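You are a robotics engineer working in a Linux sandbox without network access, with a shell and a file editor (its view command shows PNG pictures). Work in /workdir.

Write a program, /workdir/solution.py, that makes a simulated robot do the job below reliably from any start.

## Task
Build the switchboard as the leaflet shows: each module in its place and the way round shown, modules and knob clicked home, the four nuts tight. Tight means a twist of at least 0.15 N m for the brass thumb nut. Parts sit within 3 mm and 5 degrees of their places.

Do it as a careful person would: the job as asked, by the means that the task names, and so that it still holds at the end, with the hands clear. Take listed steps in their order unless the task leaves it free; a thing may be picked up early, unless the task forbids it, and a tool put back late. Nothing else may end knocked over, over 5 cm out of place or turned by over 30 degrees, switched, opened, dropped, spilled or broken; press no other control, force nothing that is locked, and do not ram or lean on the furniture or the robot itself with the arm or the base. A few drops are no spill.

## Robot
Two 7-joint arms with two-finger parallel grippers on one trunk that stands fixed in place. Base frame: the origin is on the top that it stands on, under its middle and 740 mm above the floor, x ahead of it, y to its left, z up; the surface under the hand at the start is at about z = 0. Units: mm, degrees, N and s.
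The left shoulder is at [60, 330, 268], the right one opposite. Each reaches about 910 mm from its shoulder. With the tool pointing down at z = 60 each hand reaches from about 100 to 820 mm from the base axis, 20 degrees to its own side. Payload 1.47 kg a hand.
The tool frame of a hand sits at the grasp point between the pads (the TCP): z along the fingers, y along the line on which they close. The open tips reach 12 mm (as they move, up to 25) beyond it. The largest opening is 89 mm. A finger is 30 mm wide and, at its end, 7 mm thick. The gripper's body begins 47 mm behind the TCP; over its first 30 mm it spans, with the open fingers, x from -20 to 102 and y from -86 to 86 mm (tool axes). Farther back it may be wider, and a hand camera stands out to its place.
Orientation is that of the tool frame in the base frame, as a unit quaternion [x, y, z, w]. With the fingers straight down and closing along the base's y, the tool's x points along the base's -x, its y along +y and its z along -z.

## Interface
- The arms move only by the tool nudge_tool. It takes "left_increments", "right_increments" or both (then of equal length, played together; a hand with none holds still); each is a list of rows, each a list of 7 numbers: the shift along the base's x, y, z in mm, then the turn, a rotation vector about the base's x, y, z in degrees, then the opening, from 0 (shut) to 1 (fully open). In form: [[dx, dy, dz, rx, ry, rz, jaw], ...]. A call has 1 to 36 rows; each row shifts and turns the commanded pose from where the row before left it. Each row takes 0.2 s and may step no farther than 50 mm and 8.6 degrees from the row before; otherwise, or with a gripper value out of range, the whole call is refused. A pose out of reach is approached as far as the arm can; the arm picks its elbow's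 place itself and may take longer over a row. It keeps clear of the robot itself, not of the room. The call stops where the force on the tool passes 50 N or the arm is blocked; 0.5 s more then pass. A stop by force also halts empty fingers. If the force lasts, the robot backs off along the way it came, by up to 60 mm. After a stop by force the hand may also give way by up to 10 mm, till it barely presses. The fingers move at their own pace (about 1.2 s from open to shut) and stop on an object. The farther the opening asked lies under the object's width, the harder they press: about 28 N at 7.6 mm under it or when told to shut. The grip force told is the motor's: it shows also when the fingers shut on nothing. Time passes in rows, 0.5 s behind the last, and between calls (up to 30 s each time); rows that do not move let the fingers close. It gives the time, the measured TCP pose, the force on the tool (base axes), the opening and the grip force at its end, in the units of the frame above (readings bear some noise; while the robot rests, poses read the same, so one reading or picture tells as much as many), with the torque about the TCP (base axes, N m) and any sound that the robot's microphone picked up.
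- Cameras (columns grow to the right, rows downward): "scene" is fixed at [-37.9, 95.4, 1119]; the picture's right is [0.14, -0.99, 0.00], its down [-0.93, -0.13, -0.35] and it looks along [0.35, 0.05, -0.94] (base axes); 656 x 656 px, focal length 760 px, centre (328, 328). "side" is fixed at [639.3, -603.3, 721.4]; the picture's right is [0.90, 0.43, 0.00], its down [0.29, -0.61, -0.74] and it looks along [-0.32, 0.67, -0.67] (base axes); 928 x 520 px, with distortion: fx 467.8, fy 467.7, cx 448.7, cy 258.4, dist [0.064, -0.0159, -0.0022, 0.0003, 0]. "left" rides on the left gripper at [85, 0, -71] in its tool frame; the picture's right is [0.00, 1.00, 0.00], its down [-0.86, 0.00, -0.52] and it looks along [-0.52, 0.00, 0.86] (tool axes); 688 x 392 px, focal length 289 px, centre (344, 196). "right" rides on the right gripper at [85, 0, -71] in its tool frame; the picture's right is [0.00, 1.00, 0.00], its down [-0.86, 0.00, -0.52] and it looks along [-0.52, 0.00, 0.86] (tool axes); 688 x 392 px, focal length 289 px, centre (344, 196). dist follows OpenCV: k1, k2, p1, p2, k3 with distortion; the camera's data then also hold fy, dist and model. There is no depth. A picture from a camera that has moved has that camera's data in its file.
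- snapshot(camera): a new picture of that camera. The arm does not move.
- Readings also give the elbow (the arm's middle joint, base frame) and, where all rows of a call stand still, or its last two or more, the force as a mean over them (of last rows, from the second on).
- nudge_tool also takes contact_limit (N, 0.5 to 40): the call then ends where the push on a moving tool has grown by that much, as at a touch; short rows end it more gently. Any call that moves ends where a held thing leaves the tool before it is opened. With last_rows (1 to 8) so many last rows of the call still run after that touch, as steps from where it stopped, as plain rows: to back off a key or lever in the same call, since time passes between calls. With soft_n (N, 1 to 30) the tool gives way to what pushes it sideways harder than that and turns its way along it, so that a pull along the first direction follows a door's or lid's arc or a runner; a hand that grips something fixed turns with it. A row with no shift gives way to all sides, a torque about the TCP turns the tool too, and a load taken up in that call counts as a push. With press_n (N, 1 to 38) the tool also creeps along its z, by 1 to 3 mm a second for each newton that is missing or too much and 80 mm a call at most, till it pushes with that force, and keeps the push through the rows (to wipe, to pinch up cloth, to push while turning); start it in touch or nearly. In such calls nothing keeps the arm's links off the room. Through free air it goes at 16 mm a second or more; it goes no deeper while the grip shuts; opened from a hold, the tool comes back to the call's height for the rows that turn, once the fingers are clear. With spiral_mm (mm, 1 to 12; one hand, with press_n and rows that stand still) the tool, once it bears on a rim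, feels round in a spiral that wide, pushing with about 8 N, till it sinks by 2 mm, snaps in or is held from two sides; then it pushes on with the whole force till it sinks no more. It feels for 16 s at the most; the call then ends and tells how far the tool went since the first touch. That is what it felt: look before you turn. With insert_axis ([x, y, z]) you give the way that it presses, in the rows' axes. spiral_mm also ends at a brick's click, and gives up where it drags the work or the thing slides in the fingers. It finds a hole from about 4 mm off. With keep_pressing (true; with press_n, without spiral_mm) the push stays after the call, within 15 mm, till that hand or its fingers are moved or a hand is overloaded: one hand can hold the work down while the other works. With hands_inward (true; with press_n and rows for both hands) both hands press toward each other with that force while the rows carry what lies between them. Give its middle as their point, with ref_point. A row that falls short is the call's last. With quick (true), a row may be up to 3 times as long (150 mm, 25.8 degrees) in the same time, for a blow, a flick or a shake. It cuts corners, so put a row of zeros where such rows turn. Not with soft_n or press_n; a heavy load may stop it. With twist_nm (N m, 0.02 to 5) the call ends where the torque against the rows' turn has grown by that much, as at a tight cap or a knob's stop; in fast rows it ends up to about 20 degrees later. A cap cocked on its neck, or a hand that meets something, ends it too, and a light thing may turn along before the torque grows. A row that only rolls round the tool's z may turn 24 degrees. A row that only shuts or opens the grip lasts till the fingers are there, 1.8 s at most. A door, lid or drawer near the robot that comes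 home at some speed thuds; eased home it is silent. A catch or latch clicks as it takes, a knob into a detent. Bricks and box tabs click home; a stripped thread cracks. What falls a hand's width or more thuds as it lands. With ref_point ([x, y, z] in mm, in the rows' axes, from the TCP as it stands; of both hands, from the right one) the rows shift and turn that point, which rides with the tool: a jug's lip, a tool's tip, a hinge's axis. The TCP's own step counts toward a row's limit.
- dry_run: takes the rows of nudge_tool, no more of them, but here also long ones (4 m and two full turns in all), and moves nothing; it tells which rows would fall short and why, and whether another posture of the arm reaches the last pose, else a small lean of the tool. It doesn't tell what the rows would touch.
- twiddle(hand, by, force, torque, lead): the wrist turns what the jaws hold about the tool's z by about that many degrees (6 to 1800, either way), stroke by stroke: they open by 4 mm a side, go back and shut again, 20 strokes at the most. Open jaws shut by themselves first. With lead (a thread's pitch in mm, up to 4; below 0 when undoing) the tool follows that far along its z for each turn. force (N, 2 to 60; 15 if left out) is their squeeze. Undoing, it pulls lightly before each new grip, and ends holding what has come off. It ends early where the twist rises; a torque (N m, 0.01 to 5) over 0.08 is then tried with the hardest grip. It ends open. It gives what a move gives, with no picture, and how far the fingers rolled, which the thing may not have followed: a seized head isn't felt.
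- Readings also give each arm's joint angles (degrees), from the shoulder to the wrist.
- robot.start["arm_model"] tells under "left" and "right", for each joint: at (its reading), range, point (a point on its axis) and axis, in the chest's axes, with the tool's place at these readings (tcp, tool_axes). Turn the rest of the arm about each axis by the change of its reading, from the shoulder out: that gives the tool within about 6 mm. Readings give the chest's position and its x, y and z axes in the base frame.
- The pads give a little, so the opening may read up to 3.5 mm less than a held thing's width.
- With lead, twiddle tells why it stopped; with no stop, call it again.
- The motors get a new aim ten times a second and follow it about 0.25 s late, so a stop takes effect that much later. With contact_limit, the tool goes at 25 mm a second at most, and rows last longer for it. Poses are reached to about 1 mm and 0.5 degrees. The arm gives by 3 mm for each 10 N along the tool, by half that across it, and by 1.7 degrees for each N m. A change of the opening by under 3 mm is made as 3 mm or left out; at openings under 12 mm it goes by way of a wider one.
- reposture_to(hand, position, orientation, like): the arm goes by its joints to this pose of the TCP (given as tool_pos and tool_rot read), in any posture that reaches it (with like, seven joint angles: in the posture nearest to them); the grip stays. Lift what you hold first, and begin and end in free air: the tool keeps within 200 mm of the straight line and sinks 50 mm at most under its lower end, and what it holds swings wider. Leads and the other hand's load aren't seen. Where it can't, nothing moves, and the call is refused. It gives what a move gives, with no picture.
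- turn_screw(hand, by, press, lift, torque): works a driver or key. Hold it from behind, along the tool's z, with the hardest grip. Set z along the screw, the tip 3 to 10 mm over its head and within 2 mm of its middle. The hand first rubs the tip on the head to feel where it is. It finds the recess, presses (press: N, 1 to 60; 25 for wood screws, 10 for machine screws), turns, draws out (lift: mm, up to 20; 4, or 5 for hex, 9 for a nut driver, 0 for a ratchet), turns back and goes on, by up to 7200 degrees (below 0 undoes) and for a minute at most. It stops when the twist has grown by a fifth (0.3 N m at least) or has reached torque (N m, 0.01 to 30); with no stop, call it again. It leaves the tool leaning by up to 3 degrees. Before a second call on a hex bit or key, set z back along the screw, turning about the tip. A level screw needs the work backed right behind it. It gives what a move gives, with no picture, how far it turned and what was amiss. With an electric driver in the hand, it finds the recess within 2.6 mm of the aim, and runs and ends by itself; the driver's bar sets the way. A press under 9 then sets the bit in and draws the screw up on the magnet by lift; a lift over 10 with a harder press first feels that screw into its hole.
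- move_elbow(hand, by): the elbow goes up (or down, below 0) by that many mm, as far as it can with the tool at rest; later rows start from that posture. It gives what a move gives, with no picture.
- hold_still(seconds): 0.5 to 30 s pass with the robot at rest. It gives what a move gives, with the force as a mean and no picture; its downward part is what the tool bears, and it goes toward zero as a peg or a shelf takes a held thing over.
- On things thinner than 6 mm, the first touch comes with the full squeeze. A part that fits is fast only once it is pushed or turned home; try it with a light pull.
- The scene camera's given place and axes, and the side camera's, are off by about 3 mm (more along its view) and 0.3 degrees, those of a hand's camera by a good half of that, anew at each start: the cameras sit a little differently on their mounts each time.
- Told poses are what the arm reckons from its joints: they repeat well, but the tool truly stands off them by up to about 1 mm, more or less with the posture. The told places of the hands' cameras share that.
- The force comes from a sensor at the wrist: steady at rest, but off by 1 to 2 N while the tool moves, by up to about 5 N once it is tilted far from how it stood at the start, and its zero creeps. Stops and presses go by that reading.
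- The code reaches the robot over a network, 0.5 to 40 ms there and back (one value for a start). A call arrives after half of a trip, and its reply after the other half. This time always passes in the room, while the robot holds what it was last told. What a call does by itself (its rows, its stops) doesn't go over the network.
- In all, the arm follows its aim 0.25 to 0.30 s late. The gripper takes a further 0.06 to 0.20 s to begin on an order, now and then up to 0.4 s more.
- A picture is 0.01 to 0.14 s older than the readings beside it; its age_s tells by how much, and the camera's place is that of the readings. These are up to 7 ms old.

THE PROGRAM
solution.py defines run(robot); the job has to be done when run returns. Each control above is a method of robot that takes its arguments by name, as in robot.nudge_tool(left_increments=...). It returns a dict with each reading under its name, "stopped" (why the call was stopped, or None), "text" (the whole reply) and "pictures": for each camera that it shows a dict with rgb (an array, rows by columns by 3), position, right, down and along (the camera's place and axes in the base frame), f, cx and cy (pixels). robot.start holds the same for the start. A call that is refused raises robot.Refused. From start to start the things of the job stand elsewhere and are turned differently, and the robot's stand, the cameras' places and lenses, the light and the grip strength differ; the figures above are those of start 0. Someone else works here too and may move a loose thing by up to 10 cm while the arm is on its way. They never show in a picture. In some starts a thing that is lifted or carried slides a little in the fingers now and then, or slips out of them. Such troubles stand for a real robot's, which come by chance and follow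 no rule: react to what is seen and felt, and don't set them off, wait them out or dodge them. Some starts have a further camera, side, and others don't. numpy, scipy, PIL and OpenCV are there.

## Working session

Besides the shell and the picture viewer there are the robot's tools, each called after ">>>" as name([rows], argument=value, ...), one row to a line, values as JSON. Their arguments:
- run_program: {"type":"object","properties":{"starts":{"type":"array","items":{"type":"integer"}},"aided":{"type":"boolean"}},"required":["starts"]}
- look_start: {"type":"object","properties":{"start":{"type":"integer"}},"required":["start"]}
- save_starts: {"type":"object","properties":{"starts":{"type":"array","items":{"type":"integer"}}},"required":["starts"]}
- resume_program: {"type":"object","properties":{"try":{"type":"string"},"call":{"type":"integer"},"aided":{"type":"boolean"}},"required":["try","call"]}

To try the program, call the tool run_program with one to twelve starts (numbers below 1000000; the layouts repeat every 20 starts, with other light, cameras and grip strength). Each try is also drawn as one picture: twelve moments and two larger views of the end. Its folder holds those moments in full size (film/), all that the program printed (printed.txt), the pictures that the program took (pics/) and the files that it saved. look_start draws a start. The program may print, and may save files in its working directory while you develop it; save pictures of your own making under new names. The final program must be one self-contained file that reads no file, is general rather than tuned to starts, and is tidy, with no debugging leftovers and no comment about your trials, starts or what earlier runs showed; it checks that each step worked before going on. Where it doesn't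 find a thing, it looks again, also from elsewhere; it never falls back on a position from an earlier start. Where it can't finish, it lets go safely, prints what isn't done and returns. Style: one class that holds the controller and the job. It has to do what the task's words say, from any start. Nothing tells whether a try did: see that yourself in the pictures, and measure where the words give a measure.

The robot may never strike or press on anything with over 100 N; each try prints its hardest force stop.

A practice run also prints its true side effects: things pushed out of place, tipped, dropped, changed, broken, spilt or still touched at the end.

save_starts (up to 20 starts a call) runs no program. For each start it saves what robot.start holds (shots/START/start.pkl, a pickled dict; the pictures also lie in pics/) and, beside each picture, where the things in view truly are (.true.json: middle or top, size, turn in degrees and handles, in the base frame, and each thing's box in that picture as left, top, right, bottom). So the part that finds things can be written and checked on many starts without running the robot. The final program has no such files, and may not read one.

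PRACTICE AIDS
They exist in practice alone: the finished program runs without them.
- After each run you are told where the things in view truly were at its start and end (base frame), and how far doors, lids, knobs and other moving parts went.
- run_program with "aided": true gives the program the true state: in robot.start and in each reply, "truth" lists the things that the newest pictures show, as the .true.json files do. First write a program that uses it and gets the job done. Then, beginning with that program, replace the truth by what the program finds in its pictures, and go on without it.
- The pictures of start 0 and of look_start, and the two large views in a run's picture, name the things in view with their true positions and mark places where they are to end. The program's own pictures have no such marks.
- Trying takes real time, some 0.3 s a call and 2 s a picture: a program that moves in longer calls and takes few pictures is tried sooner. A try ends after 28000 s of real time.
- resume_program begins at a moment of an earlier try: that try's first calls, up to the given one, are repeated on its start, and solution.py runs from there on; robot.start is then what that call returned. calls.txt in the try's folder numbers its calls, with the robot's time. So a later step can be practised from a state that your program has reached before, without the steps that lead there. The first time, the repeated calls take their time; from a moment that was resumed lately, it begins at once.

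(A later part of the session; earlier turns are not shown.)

```bash
cd /workdir; ls; ls dev dev/src src 2>/dev/null; wc -l dev/src/*.py src/*.py 2>/dev/null; cat dev/build.sh dev/spy.sh
```

```text
dev
pics
runs
shots
solution.py
src
start0
tab.py
dev:
base.py
build.sh
dbg.py
dbg2.py
dbg3.py
dbg4.py
dbg5.py
dbg6.py
dims.py
dims2.py
drops.py
dump.py
e1.py
e10.py
e11.py
e12.py
e13.py
e14.py
e15.py
e16.py
e17.py
e18.py
e2.py
e3.py
e4.py
e5.py
e6.py
e7.py
e8.py
e9.py
ed.py
feat.pkl
geo.py
geo2.py
grips.py
hov.py
kin.py
lab.py
labels.pkl
lg.sh
mont.py
mounts.pkl
offline.py
press.py
prof.py
rect.py
rp.py
shp.py
sol.py
spy.py
spy.sh
sum.sh
t1.py
t10.py
t11.py
t12.py
t13.py
t14.py
t15.py
t16.py
t17.py
t18.py
t19.py
t2.py
t20.py
t21.py
t22.py
t23.py
t24.py
t25.py
t26.py
t27.py
t28.py
t29.py
t3.py
t30.py
t31.py
t32.py
t33.py
t34.py
t35.py
t4.py
t5.py
t6.pkl
t6.py
t7.pkl
t7.py
t8.py
t9.py

src:
a_head.py
b1_shapes.py
b2_edges.py
b3_colours.py
c_body.py
e1_moves.py
e2_looks.py
e3_job.py
   158 src/a_head.py
   164 src/b1_shapes.py
   153 src/b2_edges.py
   224 src/b3_colours.py
   227 src/c_body.py
   200 src/e1_moves.py
   265 src/e2_looks.py
   485 src/e3_job.py
  1876 total
#!/bin/bash
# build.sh lab file -> experiment;  build.sh [devfile] -> whole program
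cd /workdir
if [ "$1" = lab ]; then cat src/a_head.py src/c_body.py dev/lab.py dev/$2 > solution.py
else cat src/*.py > solution.py; [ -n "$1" ] && cat dev/$1 >> solution.py; fi
python3 -c "import ast;ast.parse(open('solution.py').read())" && wc -l solution.py
#!/bin/bash
# spy.sh [STOP_AFTER] [resume state file]
cd /workdir; dev/build.sh spy.py
[ -n "$1" ] && sed -i "s/^STOP_AFTER = None/STOP_AFTER = $1/" solution.py
[ -n "$2" ] && sed -i "s#^RESUME = None#RESUME = '$2'#" solution.py
true
```

```bash
cd /workdir; cat src/a_head.py src/b1_shapes.py
```

```text
"""Builds the modular switchboard that the leaflet shows, with two arms and their hand cameras.

Lengths are mm, angles degrees, poses 4 x 4 matrices in the base frame. A part's own frame has its
origin under its middle, z out of its face and y toward the top of the leaflet's view from above.
"""
from contextlib import suppress
from functools import lru_cache
from heapq import heappop, heappush
from itertools import count, cycle, product
from types import SimpleNamespace as Record

import cv2
import numpy as np
from scipy.spatial import ConvexHull
from scipy.spatial.transform import Rotation

HANDS = ("left", "right")
UP = np.array([0.0, 0.0, 1.0])
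FULL_OPENING = 89.0
DOWNWARD = np.diag([-1.0, 1.0, -1.0, 1.0])
CAMERA_PLACE = np.array([85.0, 0.0, -71.0])
CAMERA_LEAN = 31.07
HOVER = 80.0
ELBOW_ROOM = 45.0
LINK_RADIUS = 62.0
# The shifts and turns that are open to a thing which lies flat, and to one which lies anyhow.
FLAT, ANYHOW = np.array([1, 1, 0, 0, 0, 1]), np.ones(6)

BOX_TOP, GRID_TOP, COVER_TOP, STUD_TOP, STRIP_TOP = 40.0, 46.0, 51.0, 66.0, 14.0
BODY_HEIGHT, CAP_TOP, KNOB_TOP, NUT_TOP = 18.0, 28.0, 16.0, 22.0
PLATE = (250.0, 170.0)
STUDS = ((-110, 68), (110, -68), (110, 68), (-110, -68))
WIDE = ("charger", "fan", "socket")
NARROW = ("lamp", "breaker", "rocker")
ROUND = ("knob", "nut")
PLATES = ("grid", "cover")
# The leaflet's steps 3 to 5: each module with the middle of its slot on the grid.
SLOTS = (("charger", 0, -37), ("fan", 0, 37), ("socket", -45, -37), ("socket", 45, -37),
         ("lamp", -56.25, 37), ("breaker", -78.75, 37),
         ("rocker", -33.75, 37), ("rocker", 33.75, 37), ("rocker", 56.25, 37),
         ("rocker", 78.75, 37), ("rocker", -78.75, -37), ("rocker", 78.75, -37))
# The leaflet's steps 2 to 8: each part with its place on the box.
STEPS = (("grid", 0, 0, BOX_TOP), *((*slot, GRID_TOP - BODY_HEIGHT) for slot in SLOTS),
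         ("knob", 0, 37, GRID_TOP - BODY_HEIGHT + CAP_TOP), ("cover", 0, 0, GRID_TOP),
         *(("nut", *stud, COVER_TOP) for stud in STUDS))
# For each kind: how far above its seat the hand lowers it, from where on it is surely on its way in,
# the most force for that, and how far the fingers then open.
INSERTION = {"grid": (-2, 2.5, 12, 46), "cover": (14, 16, 8, 36), "knob": (1, 8, 19, 35), "nut": (2, 9, 4, 31),
             **dict.fromkeys(WIDE + NARROW, (6.5, 14.5, 14, 54))}
STOCK = {"charger": 1, "fan": 1, "socket": 2, "lamp": 1, "breaker": 1, "rocker": 6, "knob": 1, "nut": 4}

# How each material differs from the green mat around it, as the mean and the spread of three
# logarithms: red against blue, green against both, and brightness.
COLOURS = {"black": ((0.06, -0.12, -0.9), (0.08, 0.07, 0.5)), "white": ((0.11, -0.15, 0.6), (0.045, 0.04, 0.4)),
           "grey": ((0.0, -0.15, 0.1), (0.04, 0.04, 0.35)), "blue": ((-0.52, -0.13, 0.05), (0.13, 0.05, 0.45)),
           "red": ((1.0, -0.44, -0.4), (0.38, 0.15, 0.5)), "orange": ((1.3, -0.05, -0.3), (0.35, 0.1, 0.5)),
           "brass": ((1.2, 0.15, 0.0), (0.35, 0.15, 0.7)), "wood": ((0.6, -0.16, -0.35), (0.18, 0.07, 0.55)),
           "beige": ((0.34, -0.1, 0.7), (0.07, 0.04, 0.3))}
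MATERIALS = tuple(COLOURS)


# ---------------------------------------------------------------- poses

def pose(place=(0, 0, 0), yaw=0.0, pitch=0.0, roll=0.0):
    (sy, sp, sr), (cy, cp, cr) = (f(np.radians([yaw, pitch, roll])) for f in (np.sin, np.cos))
    return np.array([[cy * cp, cy * sp * sr - sy * cr, cy * sp * cr + sy * sr, place[0]],
                     [sy * cp, sy * sp * sr + cy * cr, sy * sp * cr - cy * sr, place[1]],
                     [-sp, cp * sr, cp * cr, place[2]], [0, 0, 0, 1]])


def tool_pose(place, yaw=0.0, pitch=0.0, roll=0.0):
    """A hand's pose; with all angles zero it points down and its camera is toward the robot."""
    return pose(place, yaw, pitch, roll) @ DOWNWARD


def camera_at(place, yaw, lean=0.0):
    """A hand's pose in which its camera is at a place and looks down, or by lean more toward the fingers."""
    tool = tool_pose((0, 0, 0), yaw, CAMERA_LEAN - lean)
    return shifted(tool, place - apply(tool, CAMERA_PLACE))


def tool_numbers(tool):
    """The place, yaw, pitch and roll that give this pose in tool_pose."""
    m = tool @ DOWNWARD
    angles = np.arctan2(m[1, 0], m[0, 0]), -np.arcsin(np.clip(m[2, 0], -1, 1)), np.arctan2(m[2, 1], m[2, 2])
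    return np.r_[tool[:3, 3], np.degrees(angles)]


def inverse(frame):
    result = np.eye(4)
    result[:3, :3] = frame[:3, :3].T
    result[:3, 3] = -frame[:3, :3].T @ frame[:3, 3]
    return result


def apply(frame, points):
    return np.asarray(points, float) @ frame[:3, :3].T + frame[:3, 3]


def shifted(frame, by):
    result = frame.copy()
    result[:3, 3] += by
    return result


def turned(frame, angle, about):
    """The pose turned about the upright through a point."""
    return pose(about, angle) @ shifted(frame, -np.asarray(about))


def upright(frame):
    """The pose of a thing that stands on the table, nearest to this one."""
    return pose(frame[:3, 3] * (1, 1, 0), heading(frame[:, 0]))


def small_move(step):
    """The pose made of a shift and a rotation vector."""
    result = pose(step[:3])
    result[:3, :3] = Rotation.from_rotvec(step[3:], degrees=True).as_matrix()
    return result


def stepped(frames, steps, middle):
    """Each of the poses after each of the steps: a shift, and a rotation vector about the thing's middle."""
    result = np.repeat(frames[:, None], len(steps), 1)
    result[..., :3, :3] = Rotation.from_rotvec(steps[:, 3:], degrees=True).as_matrix() @ result[..., :3, :3]
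    result[..., :3, 3] += steps[:, :3] + (frames[:, None, :3, :3] - result[..., :3, :3]) @ middle
    return result


def difference(start, end):
    """The shift and rotation vector, in the base's axes, that lead from one pose to another."""
    turn = Rotation.from_matrix(end[:3, :3] @ start[:3, :3].T).as_rotvec(degrees=True)
    return np.r_[end[:3, 3] - start[:3, 3], turn]


def lattice(reach, spacing):
    """Level offsets in a square pattern, out to this distance."""
    steps = np.arange(-reach, reach + 1, spacing)
    offsets = np.array(list(product(steps, steps, [0.0])))
    return offsets[norm(offsets) < 1.2 * reach]


def heading(vector):
    return np.degrees(np.arctan2(vector[1], vector[0]))


def wrap(angle):
    return (angle + 180) % 360 - 180


def norm(vectors):
    return np.linalg.norm(vectors, axis=-1)


def unit(vectors):
    return vectors / (norm(vectors)[..., None] + 1e-12)



# ---------------------------------------------------------------- shapes

def oblong(width, height, x=0.0, y=0.0):
    return np.array([[-1, -1], [1, -1], [1, 1], [-1, 1]]) * [width / 2, height / 2] + [x, y]


def disc(diameter, x=0.0, y=0.0):
    angles = np.radians(np.arange(0.5, 16) * 22.5)
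    return np.c_[np.cos(angles), np.sin(angles)] * diameter * 0.507 + [x, y]


def ring(outline, height):
    return np.c_[outline, np.full(len(outline), height)]


def edge_rows(start, end, faces, spacing, smooth=False):
    """Points along an edge, each with the edge's way and the normals of the two faces that meet there."""
    count = max(1, round(norm(end - start) / spacing))
    return [np.r_[start + (end - start) * (i + 0.5) / count, unit(end - start), faces[0], faces[1], smooth]
            for i in range(count)]


def face_rows(polygon, normal, material, spacing):
    """Points all over a face, each with the face's normal, its share of the area and its material."""
    axes = np.array([unit(polygon[1] - polygon[0]), unit(np.cross(normal, polygon[1] - polygon[0]))])
    flat = (polygon - polygon[0]) @ axes.T
    low, size = flat.min(0), np.ptp(flat, axis=0)
    counts = np.ceil(size / spacing).astype(int)
    cells = low + (np.argwhere(np.ones(counts)) + 0.5) * size / counts
    return [np.r_[polygon[0] + cell @ axes, normal, np.prod(size / counts), MATERIALS.index(material)]
            for cell in cells[within(flat, cells)]]


def within(outline, points):
    sides, offsets = np.roll(outline, -1, 0) - outline, points[:, None] - outline
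    return (sides[:, 0] * offsets[..., 1] >= sides[:, 1] * offsets[..., 0]).all(1)


def prism(outline, bottom, top, material, top_outline=None, spacing=2.0):
    """A convex solid between two level outlines."""
    low, high = ring(outline, bottom), ring(outline if top_outline is None else top_outline, top)
    sides = unit(np.cross(low - np.roll(low, 1, 0), high - low))
    edges, faces = [], face_rows(high, UP, material, spacing) + face_rows(low[::-1], -UP, material, spacing)
    for i, side in enumerate(sides):
        edges += edge_rows(high[i - 1], high[i], (UP, side), spacing) + edge_rows(low[i - 1], low[i], (-UP, side), spacing)
        edges += edge_rows(low[i - 1], high[i - 1], (sides[i - 1], side), spacing, smooth=len(sides) > 4)
        faces += face_rows(np.array([low[i - 1], low[i], high[i], high[i - 1]]), side, material, spacing)
    planes = np.c_[np.vstack([sides, UP, -UP]), -np.r_[(sides * low).sum(1), top, -bottom]]
    return Record(edges=np.array(edges), faces=np.array(faces), solids=[planes], corners=np.vstack([low, high]))


def marked(shape, outlines, height, material=None, spacing=2.0):
    """The shape with patches of another material on a level face; without a material they are openings."""
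    edges, faces = list(shape.edges), shape.faces.copy()
    normal = UP if height == shape.corners[:, 2].max() else -UP
    for outline in outlines:
        border = ring(outline, height)
        edges += [row for i in range(len(border)) for row in edge_rows(border[i - 1], border[i], (normal, normal), spacing)]
        inside = within(outline, faces[:, :2]) & (np.abs(faces[:, 2] - height) < 0.01)
        if material:
            faces[inside, 7] = MATERIALS.index(material)
        else:
            faces = faces[~inside]
    return Record(edges=np.array(edges), faces=faces, solids=shape.solids, corners=shape.corners)


def moved(shape, frame):
    def carry(rows, vectors):
        turned = [rows[:, 3 * i:3 * i + 3] @ frame[:3, :3].T for i in range(1, vectors + 1)]
        return np.hstack([apply(frame, rows[:, :3]), *turned, rows[:, 3 * vectors + 3:]])
    return Record(edges=carry(shape.edges, 3), faces=carry(shape.faces, 1), corners=apply(frame, shape.corners),
                  solids=[planes @ inverse(frame) for planes in shape.solids])


def joined(*shapes):
    solids = [planes for shape in shapes for planes in shape.solids]
    faces = np.vstack([shape.faces for shape in shapes])
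    outside = faces[:, :3] + 0.1 * faces[:, 3:6]
    faces = faces[np.all([(outside @ planes[:, :3].T + planes[:, 3]).max(1) > 0 for planes in solids], axis=0)]
    return Record(edges=np.vstack([shape.edges for shape in shapes]), solids=solids,
                  faces=np.random.default_rng(0).permutation(faces), corners=np.vstack([s.corners for s in shapes]))


def module_shape(kind):
    body, cap = (41.1, 44.4) if kind in WIDE else (18.7, 22)
    colour = {"charger": "grey", "fan": "blue", "lamp": "red", "breaker": "black"}.get(kind, "white")
    face = prism(oblong(cap, 44.6), BODY_HEIGHT, CAP_TOP, colour)
    back = prism(oblong(body - 4.6, 33.8), 0, 3, "black", oblong(body, 38.4))
    parts = [marked(back, [oblong(8, 7, 0, y) for y in (-11, 11)], 0, "brass"),
             prism(oblong(body, 38.4), 3, BODY_HEIGHT, "black")]
    if kind == "charger":
        face = marked(face, [oblong(13.2, 5.35, 0, y) for y in (-9.2, 9.2)], CAP_TOP, "black")
    elif kind == "socket":
        pins = (8, 0, 9.5), (5.25, -10.2, -2.6), (5.25, 10.2, -2.6), (6.6, -9.45, -13.6), (6.6, 9.45, -13.6)
        face = marked(face, [disc(*pin) for pin in pins], CAP_TOP, "black")
    elif kind == "fan":
        parts.append(prism(disc(5.8), CAP_TOP, 37, "grey"))
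    elif kind == "lamp":
        parts.append(prism(disc(14), CAP_TOP, 32, "red", disc(8)))
    elif kind == "breaker":
        parts.append(prism(oblong(11.3, 7.7, 0, -9), CAP_TOP, 35, "orange"))
    else:
        paddle = marked(prism(oblong(18.2, 40.3), -4, 0, "white"), [oblong(10, 4, 0, 14.5)], 0, "red")
        parts.append(moved(paddle, pose((0, 0, 30.5), roll=-4)))
    return joined(face, *parts)


def openings_of(kind):
    if kind == "grid":
        return [oblong(41.85 if module in WIDE else 19.35, 39.3, x, y) for module, x, y in SLOTS]
    return [oblong(181, 46.3, 0, y) for y in (-37, 37)] if kind == "cover" else []


@lru_cache(None)
def shape_of(kind):
    """The shape of a kind of thing; a number stands for the box with that many of the steps done."""
    if isinstance(kind, int):
        box = marked(prism(oblong(*PLATE), 0, BOX_TOP, "wood", spacing=5), [oblong(194.4, 138.6)], BOX_TOP, "wood", 5)
        studs = [prism(disc(4.6, *stud), BOX_TOP, STUD_TOP - 1.5, "brass") for stud in STUDS]
        return joined(box, *studs, *(moved(shape_of(part), pose(place)) for part, *place in STEPS[:kind]))
    if kind == "knob":
        body = marked(prism(disc(26), 0, 14.2, "black"), [disc(6.2)], 0, "black", spacing=0.3)
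        return joined(body, prism(disc(26), 14.2, KNOB_TOP, "black", disc(22.5)))
    if kind == "nut":
        head = marked(prism(disc(22), 10.5, NUT_TOP, "brass"), [disc(4.9)], NUT_TOP, "black")
        return joined(marked(prism(disc(14.8), 0, 10.5, "brass"), [disc(4.9)], 0, "black"), head)
    if kind in PLATES:
        thickness, material = (GRID_TOP - BOX_TOP, "grey") if kind == "grid" else (COVER_TOP - GRID_TOP, "beige")
        holes = openings_of(kind) + [disc(5.6, *stud) for stud in STUDS]
        plate = marked(prism(oblong(*PLATE), 0, thickness, material, spacing=5), holes, thickness, spacing=5)
        bars = ((250, 27.7, 0, 0), (250, 24.9, 0, 72.6), (250, 24.9, 0, -72.6), (34.5, 170, 107.8, 0), (34.5, 170, -107.8, 0))
        if kind == "cover":
            plate.solids = [prism(oblong(*bar), 0, thickness, material, spacing=50).solids[0] for bar in bars]
        return joined(plate)
    if kind == "leaflet":
        return joined(prism(oblong(160, 420, 80), 0, 267, "white", oblong(6, 420, 157), spacing=15))
    return module_shape(kind)


@lru_cache(None)
def rests_of(kind):
    """The poses in which a part can lie on the table, its middle over the origin; upright comes first."""
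    if kind not in STOCK:
        return [pose()]
    points = shape_of(kind).corners
    middle, planes, rests = middle_of(kind), ConvexHull(points).equations, []
    downs = [-UP, (-1, 0, 0), UP] + {"knob": [], "nut": [(-1, 0, -0.5)]}.get(kind, [(1, 0, 0), (0, 1, 0), (0, -1, 0)])
    for down in downs:
        plane = planes[np.argmax((planes[:, :3] @ down) / -(planes[:, :3] @ middle + planes[:, 3]))]
        rest = pose()
        rest[:3, :3] = Rotation.align_vectors([-UP], [plane[:3]])[0].as_matrix()
        rests.append(shifted(rest, [*-apply(rest, middle)[:2], -plane[3]]))
    return rests


def middle_of(kind):
    return UP * (16 if kind in WIDE + NARROW else {"knob": KNOB_TOP / 2, "nut": 13}.get(kind, 0))


def like_turns(kind):
    """The turns about its own z that leave a thing as it was."""
    return range(0, 360, 30) if kind in ROUND else (0, 180) if kind in (0, "cover", "charger", "fan", "lamp") else (0,)
```

```bash
cd /workdir; cat src/b2_edges.py src/b3_colours.py
```

```text
# ---------------------------------------------------------------- fitting shapes to edges in pictures

def make_view(picture, mount):
    told = pose(picture["position"])
    told[:3, :3] = Rotation.from_matrix(np.c_[picture["right"], picture["down"], picture["along"]]).as_matrix()
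    rgb = cv2.GaussianBlur(picture["rgb"].astype(np.float32), (0, 0), 0.7)
    usable = np.pad(np.ones(np.subtract(rgb.shape[:2], 6), np.uint8), 3)
    return Record(camera=told @ mount, focal=picture["f"], rgb=rgb, usable=usable,
                  centre=np.array([picture["cx"], picture["cy"]]) - 0.5)


def project(view, points):
    """The pixels of points that are given in the camera's own frame."""
    return points[..., :2] / points[..., 2:].clip(1) * view.focal + view.centre


def pixel_index(view, pixels):
    """Rows and columns for looking pixels up; those outside the picture land on its unusable border."""
    rows, columns = view.usable.shape
    return (pixels[..., 1] + 0.5).clip(0, rows - 1).astype(int), (pixels[..., 0] + 0.5).clip(0, columns - 1).astype(int)


def silhouette(view, points, margin):
    """The mask of the convex body with these corners, widened by so many pixels."""
    points, mask = apply(inverse(view.camera), points), np.zeros_like(view.usable)
    ahead, behind = points[points[:, 2] >= 15], points[points[:, 2] < 15, None]
    if len(ahead):
        cuts = ahead + (behind - ahead) * (ahead[:, 2:] - 15) / (ahead[:, 2:] - behind[..., 2:])
        hull = cv2.convexHull(project(view, np.vstack([ahead, *cuts])).round().astype(np.int32))
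        cv2.fillConvexPoly(mask, hull, 1)
        cv2.polylines(mask, [hull], True, 1, 2 * margin + 1)
    return mask > 0


def covered(view, kind, frame, margin):
    """The mask of what a thing hides; a plate's openings stay free."""
    mask = silhouette(view, apply(frame, shape_of(kind).corners), margin)
    for outline in openings_of(kind):
        below, above = (silhouette(view, apply(frame, ring(outline, height)), 0) for height in (0, 6))
        mask &= cv2.erode(np.uint8(below & above), np.ones((2 * margin + 1,) * 2, np.uint8)) == 0
    return mask


def in_sight(shape, points, eye):
    """Which of the points on a shape aren't hidden from the eye by the shape itself."""
    rays, clear = unit(eye - points), np.ones(len(points), bool)
    for planes in shape.solids:
        gap, rate = -(points @ planes[:, :3].T + planes[:, 3] + 0.05), rays @ planes[:, :3].T + 1e-9
        enter, leave = np.where(rate < 0, gap / rate, 0.1).max(1), np.where(rate > 0, gap / rate, 1e9).min(1)
        clear &= enter.clip(0.1) >= leave
    return clear


def seen_edges(view, shape, frame):
    """The visible edge points of a shape at this pose in the camera's frame, their pixels and normals."""
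    eye, edges = inverse(frame)[:3, 3], shape.edges
    first, second = (((eye - edges[:, :3]) * edges[:, i:i + 3]).sum(1) > 0 for i in (6, 9))
    pixels = project(view, apply(frame, edges[:, :3]))
    keep = np.where(edges[:, 12] > 0, first != second, first | second) & (view.usable[pixel_index(view, pixels)] > 0)
    keep[keep] = in_sight(shape, edges[keep, :3], eye)
    edges, pixels = edges[keep], pixels[keep]
    along = unit(project(view, apply(frame, edges[:, :3] + 0.1 * edges[:, 3:6])) - pixels)
    return edges[:, :3], pixels, along[:, ::-1] * [1, -1]


def edge_profiles(view, pixels, normals, reach):
    """How sharply the picture changes across each edge point, in quarter pixels from -reach to reach."""
    offsets = np.arange(-4 * reach - 3, 4 * reach + 4)[:, None] / 4
    colours = 0
    for aside in (-1, 0, 1):
        at = ((pixels + aside * normals[:, ::-1] * [1, -1])[:, None] + offsets * normals[:, None]).astype(np.float32)
        colours = colours + cv2.remap(view.rgb, at[..., 0], at[..., 1], cv2.INTER_CUBIC, borderMode=cv2.BORDER_REPLICATE) / 3
    return norm(colours[:, 6:] - colours[:, :-6]) / np.sqrt(4 * colours[:, 3:-3].mean(2).clip(8) + 50)


def measure_edges(views, shape, placing, values, spread, reach):
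    """Edge profiles in all views, and how far each edge point moves across itself with each value."""
    profiles, rates = [np.zeros((0, 8 * reach + 1))], [np.zeros((0, len(values)))]
    for view in views:
        points, pixels, normals = seen_edges(view, shape, placing(view, values))
        if len(points):
            profiles.append(edge_profiles(view, pixels, normals, reach))
            moves = [project(view, apply(placing(view, values + step), points)) - pixels for step in np.diag(spread) / 100]
            rates.append((np.array(moves) * normals).sum(2).T * 100)
    return np.vstack(profiles), np.vstack(rates)


def best_shift(profiles, rates):
    """The change of the values, within one spread each, that lays most edge points on edges."""
    random, best = np.random.default_rng(0), np.zeros((1, rates.shape[1]))
    strength, rows = np.tanh(profiles / 3), np.arange(len(profiles))
    for width in (1, 0.35, 0.15):
        tries = np.vstack([best, (best + random.uniform(-width, width, (900 // len(best), *best.shape)).clip(-1, 1)).reshape(-1, best.shape[1])])
        columns = (4 * tries @ rates.T + profiles.shape[1] / 2).clip(0, profiles.shape[1] - 1).astype(int)
        best = tries[np.argsort(-strength[rows, columns].mean(1))[:12]]
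    return best[0]


def align(views, shape, placing, spread, search=True):
    """Fits the values of placing(view, values), which gives the shape's pose in a view's camera frame.

    Returns them with the share of the visible edge points that lie on an edge.
    """
    values, spread = np.zeros(len(spread)), np.array(spread, float)
    if search:
        profiles, rates = measure_edges(views, shape, placing, values, spread, 16)
        values += best_shift(profiles, rates) * spread if len(rates) else 0
    for reach in (3, 2, 2):
        profiles, rates = measure_edges(views, shape, placing, values, spread, reach)
        if len(rates) < 12:
            return values, 0.0
        offsets, rows = np.arange(1 - 4 * reach, 4 * reach) / 4, np.arange(len(rates))
        before, middle, after = profiles[:, :-2], profiles[:, 1:-1], profiles[:, 2:]
        peaks = ((middle >= before) & (middle > after)) * middle
        i = (np.sqrt(peaks) * np.exp(-(offsets / reach) ** 2)).argmax(1)
        found = offsets[i] + ((before - after) / (before - 2 * middle + after).clip(None, -1e-6))[rows, i].clip(-1, 1) / 8
        trust, step = np.tanh(peaks[rows, i]) ** 2, np.zeros(len(values))
        for _ in range(5):
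            weights = trust / (1 + ((found - rates @ step) / (0.25 * reach)) ** 2)
            step = np.linalg.solve((rates.T * weights) @ rates + np.eye(len(values)), (rates.T * weights) @ found - values / spread)
        values += step * spread
    return values, float(np.mean(trust * np.exp(-((found - rates @ step) / 0.9) ** 2)))


def fit_in_place(views, kind, frame, spread):
    """A thing's pose after shifts and turns of about these spreads; those without a spread are left out."""
    def shoved(values):
        return stepped(frame[None], (values @ np.eye(6)[spread > 0])[None], middle_of(kind))[0, 0]

    values, quality = align(views, shape_of(kind), lambda view, v: inverse(view.camera) @ shoved(v), spread[spread > 0])
    return shoved(values), quality


def fit_in_hand(view, shape, tool, grip, slack):
    """A held thing's pose in the tool frame; slack is how far it can slide across and along the fingers, and swing."""
    def slipped(values):
        return pose(UP * 18) @ small_move(values) @ shifted(grip, UP * -18)

    values, quality = align([view], shape, lambda view, v: inverse(view.camera) @ tool @ slipped(v),
                            (slack[0], 0.8, slack[1], 0.6, slack[2], 0.6))
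    return slipped(values), quality


def fit_mount(views, shape, frame):
    """How a hand's camera truly sits on its mount, from views of one level thing with the hand turned."""
    def slid(values):
        return frame @ pose((*values[:2], 0), values[2])

    values, quality = align(views, shape, lambda view, v: inverse(view.camera @ small_move(v[3:])) @ slid(v),
                            (2, 2, 0.5, 2, 2, 4, 0.25, 0.25, 0.25), search=False)
    return slid(values), small_move(values[3:]), quality


# ---------------------------------------------------------------- finding things by their colours

def colour_features(view):
    return np.log(view.rgb + 4) @ np.float32([[1, -0.5, 1 / 3], [0, 1, 1 / 3], [-1, -0.5, 1 / 3]])


def mat_colour(view):
    """The hue that the mat has in this camera: that of the greenest large part of the picture."""
    hues = colour_features(view)[::3, ::3, :2].reshape(-1, 2)
    return np.median(hues[hues[:, 1] > np.percentile(hues[:, 1], 93) - 0.05], axis=0)


def weigh_colours(view, hue):
    """Adds where the mat is seen, and for each material how much each pixel speaks for it, from -1 to 1."""
    def spread_out(values):
        small = cv2.resize(values, None, fx=1 / 8, fy=1 / 8, interpolation=cv2.INTER_AREA)
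        return cv2.resize(cv2.GaussianBlur(small, (0, 0), 4), values.shape[::-1])

    def like_mat(hues):
        return 1 / (1 + np.square(hues / np.float32([0.11, 0.07])).sum(2) ** 3)

    features = colour_features(view) - np.float32([*hue, 0])
    weights = like_mat(features[..., :2]) * view.usable + np.float32(1e-4)
    features[..., 2] -= spread_out(weights * features[..., 2]) / spread_out(weights)
    dark = 0.5 - np.tanh(5 * (features[..., 2] + 0.95)) / 2
    glare = ((view.rgb[..., ::2].max(2) - 228) / 18).clip(0, 1)
    mat = like_mat(features[..., :2] + features[..., 2:].clip(-0.8, 0) * np.float32([0.09, 0.04])) * (1 - dark) * (1 - glare)
    view.mat = cv2.morphologyEx((mat > 0.5) * view.usable, cv2.MORPH_OPEN, np.ones((7, 7), np.uint8))
    view.foreign, view.evidence = mat < 0.5, np.empty((len(COLOURS), *mat.shape), np.float32)
    for layer, (material, (mean, spread)) in zip(view.evidence, COLOURS.items()):
        alike = 1 / (1 + (np.square((features - np.float32(mean)) / np.float32(spread)).sum(2) / 8) ** 2)
        if material == "black":
            alike = np.maximum(alike, dark * (features[..., 1] > -0.25))
        elif material == "brass":
            alike = np.maximum(alike, 0.7 * (features[..., 2] > 0.8) * (features[..., 0] > 0.18))
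        if material in ("white", "beige", "brass"):
            alike = np.maximum(alike, 0.8 * glare * (view.rgb[..., 1] > 200))
        layer[:] = (1 - mat) * (1.2 * alike - 0.2) - mat
    view.open = view.usable.copy()


def on_level(view, pixels, height):
    """Where the rays through these pixels meet a level; rays that don't are taken very far."""
    rays = np.c_[(pixels - view.centre) / view.focal, np.ones(len(pixels))] @ view.camera[:3, :3].T
    return view.camera[:3, 3] + rays * (height - view.camera[2, 3]) / rays[:, 2:].clip(None, -1e-3)


def support(views, faces, frames):
    """For a shape at each of many poses: the summed evidence under its faces, and their pixels in view and in all."""
    result = np.zeros((3, len(frames)))
    for view in views:
        seen = (inverse(view.camera) @ frames).astype(np.float32)
        turn = seen[:, :3, :3].transpose(0, 2, 1)
        points = faces[:, :3].astype(np.float32) @ turn + seen[:, None, :3, 3]
        facing = -(points * (faces[:, 3:6].astype(np.float32) @ turn)).sum(2)
        areas = faces[:, 6] * facing.clip(0) * view.focal ** 2 / points[..., 2].clip(60) ** 3
        index = pixel_index(view, project(view, points))
        counted = areas * view.open[index]
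        result += [(counted * view.evidence[(faces[:, 7].astype(int), *index)]).sum(1), counted.sum(1), areas.sum(1)]
    return result


def placed(frame, places, yaws):
    """A pose over the origin, brought to each of the places with each of the turns."""
    steps = np.array([[*place, 0, 0, yaw] for yaw in yaws for place in places], float)
    return stepped(frame[None], steps, inverse(frame)[:3, 3])[0].reshape(len(yaws), -1, 4, 4)


def climb(views, kind, frames, steps, keep, samples):
    """Moves each guess toward better support, in ever smaller steps, and keeps the best of them."""
    faces = shape_of(kind).faces
    faces = faces[:samples] * np.r_[np.ones(6), max(1, len(faces) / samples), 1]
    moves = np.vstack([np.zeros(6), np.diag(steps)[steps > 0], -np.diag(steps)[steps > 0]])
    for scale, share in ((1, 1), (1, 1), (1, 0.6), (0.6, 0.6), (0.6, 0.6), (0.4, 0.6), (0.25, 0.6), (0.15, 0)):
        for _ in range(len(moves) // 6):
            tries = stepped(frames, scale * moves, middle_of(kind))
            scores = support(views, faces, tries.reshape(-1, 4, 4))[0].reshape(len(frames), -1)
            frames = tries[np.arange(len(frames)), scores.argmax(1)]
        order = np.argsort(-scores.max(1))[:max(keep, int(len(frames) * share))]
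        frames, best = frames[order], scores[order].max(1)
    return list(zip(best, frames))


def is_usual(kind, frame):
    """Whether the thing stands upright or, being narrow, lies on its side."""
    return frame[2, 2] > 0.9 or (kind in NARROW and abs(frame[2, 0]) > 0.9)


def seen_faces(view, kind, frame):
    shape, eye = shape_of(kind), apply(inverse(frame), view.camera[:3, 3])
    faces = shape.faces[((eye - shape.faces[:, :3]) * shape.faces[:, 3:6]).sum(1) > 0]
    return faces[in_sight(shape, faces[:, :3], eye)]


def discounted(view, things):
    """The view, in which whatever looks like the known things where they are speaks for nothing else."""
    evidence, features = view.evidence.copy(), colour_features(view)
    for thing in things:
        faces = seen_faces(view, thing.kind, thing.frame)
        pixels = project(view, apply(inverse(view.camera) @ thing.frame, faces[:, :3]))
        holes = silhouette(view, apply(thing.frame, shape_of(thing.kind).corners), 0)
        for material in set(faces[:, 7].astype(int)):
            dots = np.zeros_like(view.usable)
            dots[pixel_index(view, pixels[faces[:, 7] == material])] = 1
            if (dots := dots * view.usable).any():
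                mask = cv2.dilate(dots, np.ones((11, 11), np.uint8)) > 0
                unlike = np.square((features[mask] - np.median(features[dots > 0], axis=0)) / (0.12, 0.08, 0.4)).sum(1)
                evidence[:, mask] -= (evidence[:, mask].clip(-0.3) + 0.3) / (1 + unlike ** 2)
                evidence[material, mask] = view.evidence[material, mask].clip(None, 0)
                holes &= cv2.erode(np.uint8(mask), np.ones((7, 7), np.uint8)) == 0
        evidence[MATERIALS.index("black"), holes] = evidence[MATERIALS.index("black"), holes].clip(None, 0)
    return Record(**{**vars(view), "evidence": evidence})


def appraised(views, kind, frame, quality):
    """A thing at this pose, with how well its colours bear it out and how much of it is shown.

    Unusual poses score less, but for those of the round parts, which then show more edges, some of them faint.
    """
    evidence, shown, whole = sum(support([view], seen_faces(view, kind, frame), frame[None])[:, 0] for view in views)
    return Record(kind=kind, frame=frame, quality=quality, match=evidence / (shown + 1), shown=shown / (whole + 1), pixels=shown,
                  score=evidence * quality ** 2 * (1 if is_usual(kind, frame) else {"nut": 1.8, "knob": 1}.get(kind, 0.65)),
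                  seen_from=min(norm(view.camera[:3, 3] - frame[:3, 3]) for view in views))


def judged(views, kind, frame, shift, turn, freedom=FLAT):
    return appraised(views, kind, *fit_in_place(views, kind, frame, np.repeat([shift, turn], 3) * freedom))


def is_sound(thing):
    return min(thing.match, thing.quality) > 0.25 and thing.quality + thing.match / 2 > (0.66 if thing.kind in STOCK else 0.5)


def shows_module(views, kind, frame):
    """Whether the views show the face of a module at this pose, or hardly show that place."""
    shape = shape_of(kind)
    outline = Record(edges=shape.edges[shape.edges[:, 2] >= CAP_TOP], solids=shape.solids)
    face = shape.faces[(shape.faces[:, 2] >= CAP_TOP) & (shape.faces[:, 5] > 0.9) & (shape.faces[:, 7] != MATERIALS.index("black"))]
    _, quality = align(views, outline, lambda view, v: inverse(view.camera) @ frame @ pose((*v, 0)), (0.7, 0.7), search=False)
    evidence, shown, whole = support(views, face, frame[None])[:, 0]
    return shown < 0.5 * whole or quality + evidence / shown / 2 > 0.52


def centre(thing):
    return apply(thing.frame, middle_of(thing.kind))


def nearest_like(kind, frame, other):
    """Of the poses in which a thing is just as in this one, the nearest to another."""
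    turns = range(0, 360, 2) if kind in ROUND else like_turns(kind)
    return min((frame @ pose(yaw=turn) for turn in turns), key=lambda like: norm(difference(like, other)))


def best_of(things):
    return max(things, key=lambda thing: thing.score)


def identified(views, thing):
    """The best of all modules that have this one's outline, each tried every way round."""
    thing = best_of(judged(views, thing.kind, shifted(thing.frame, offset), 3, 6 if thing.kind in STOCK else 1.5)
                    for offset in lattice(4, 4))
    if thing.kind not in WIDE + NARROW:
        return thing
    kinds = WIDE if thing.kind in WIDE else NARROW
    turns = range(0, 360, 90 if thing.kind in WIDE and abs(thing.frame[2, 2]) > 0.9 else 180)
    return best_of(judged(views, kind, frame, 1, 1.5) for kind in kinds for frame in (thing.frame @ pose(yaw=turn) for turn in turns)
                   if frame[2, 2] > -0.5 or abs(apply(frame, shape_of(kind).corners)[:, 2].min()) < 1.5)


def recognise(views, place, kinds=STOCK):
    """The small part that best explains what the views show at this place on the table."""
    guesses = []
    for kind in kinds:
        for rest in rests_of(kind):
            yaws = [0] if kind in ROUND and abs(rest[2, 2]) > 0.9 else range(0, 360, 30)
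            starts = placed(rest, [place * (1, 1, 0)], yaws)[:, 0]
            score, frame = climb(views, kind, starts, np.repeat([5, 12], 3) * FLAT, 1, 260)[0]
            guesses.append((score * (1 if is_usual(kind, rest) else 0.75), kind, frame))
    things = []
    for _, kind, frame in sorted(guesses, key=lambda guess: -guess[0])[:7]:
        things += [judged(views, kind, turned(frame, turn, apply(frame, middle_of(kind))), 3, 6) for turn in (0, 180)]
    return identified(views, best_of(things))


def search(views, kind, places, yaws, freedom=FLAT):
    """The poses that best explain a thing of known kind, which rests near one of the places and turns."""
    faces, starts = shape_of(kind).faces[:120], []
    for frames in (frames for rest in rests_of(kind) for frames in placed(rest, places, yaws)):
        starts += list(frames[np.argsort(-support(views, faces, frames)[0])[:3]])
    steps, keep, samples = ((4, 10), 10, 260) if kind in STOCK else ((12, 6), 3, 1500)
    return [frame for _, frame in climb(views, kind, np.array(starts), np.repeat(steps, 3) * freedom, keep, samples)]


def find_large(views, kind, places, yaws=range(0, 180, 20), freedom=FLAT):
    """The box, a plate or the leaflet."""
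    turns = (0,) if kind in (0, "cover", "leaflet") else (0, 180)
    return best_of(judged(views, kind, frame @ pose(yaw=turn), 5, 2, freedom)
                   for frame in search(views, kind, places, yaws, freedom) for turn in turns)


def find_askew(views, kind, places, known):
    """A thing that has fallen, and may lie at any tilt on the known ones; None unless each view tells of it."""
    telling = [discounted(view, known) for view in views]
    if kind in PLATES:
        found = find_large(telling, kind, places, range(0, 180, 15), ANYHOW)
    else:
        turns = [0] if kind in ROUND else range(0, 360, 90 if kind in WIDE else 180)
        found = best_of(judged(telling, kind, frame @ pose(yaw=turn), 2.5, 6, ANYHOW)
                        for frame in search(telling, kind, places, range(0, 360, 30), ANYHOW) for turn in turns)
    found = judged(views, kind, found.frame, 1.5, 3 if kind in STOCK else 1, ANYHOW)
    singly = [appraised([view], kind, found.frame, found.quality) for view in telling]
    return found if is_sound(found) and found.shown > 0.4 and all(seen.match > 0.1 or seen.shown < 0.4 for seen in singly) else None


def blobs(view, farthest):
    """The places on the table of what is in view, not the mat and not yet explained; the largest first."""
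    spots = cv2.morphologyEx(view.foreign * view.open, cv2.MORPH_OPEN, np.ones((5, 5), np.uint8))
    _, _, stats, pixels = cv2.connectedComponentsWithStats(spots)
    places = on_level(view, pixels[1:], 12)
    ranges = norm(places - view.camera[:3, 3])
    areas = stats[1:, cv2.CC_STAT_AREA] * (apply(inverse(view.camera), places)[:, 2] / view.focal) ** 3 * view.focal / ranges
    return [places[i] for i in np.argsort(-areas) if areas[i] > 170 and ranges[i] < farthest]
```

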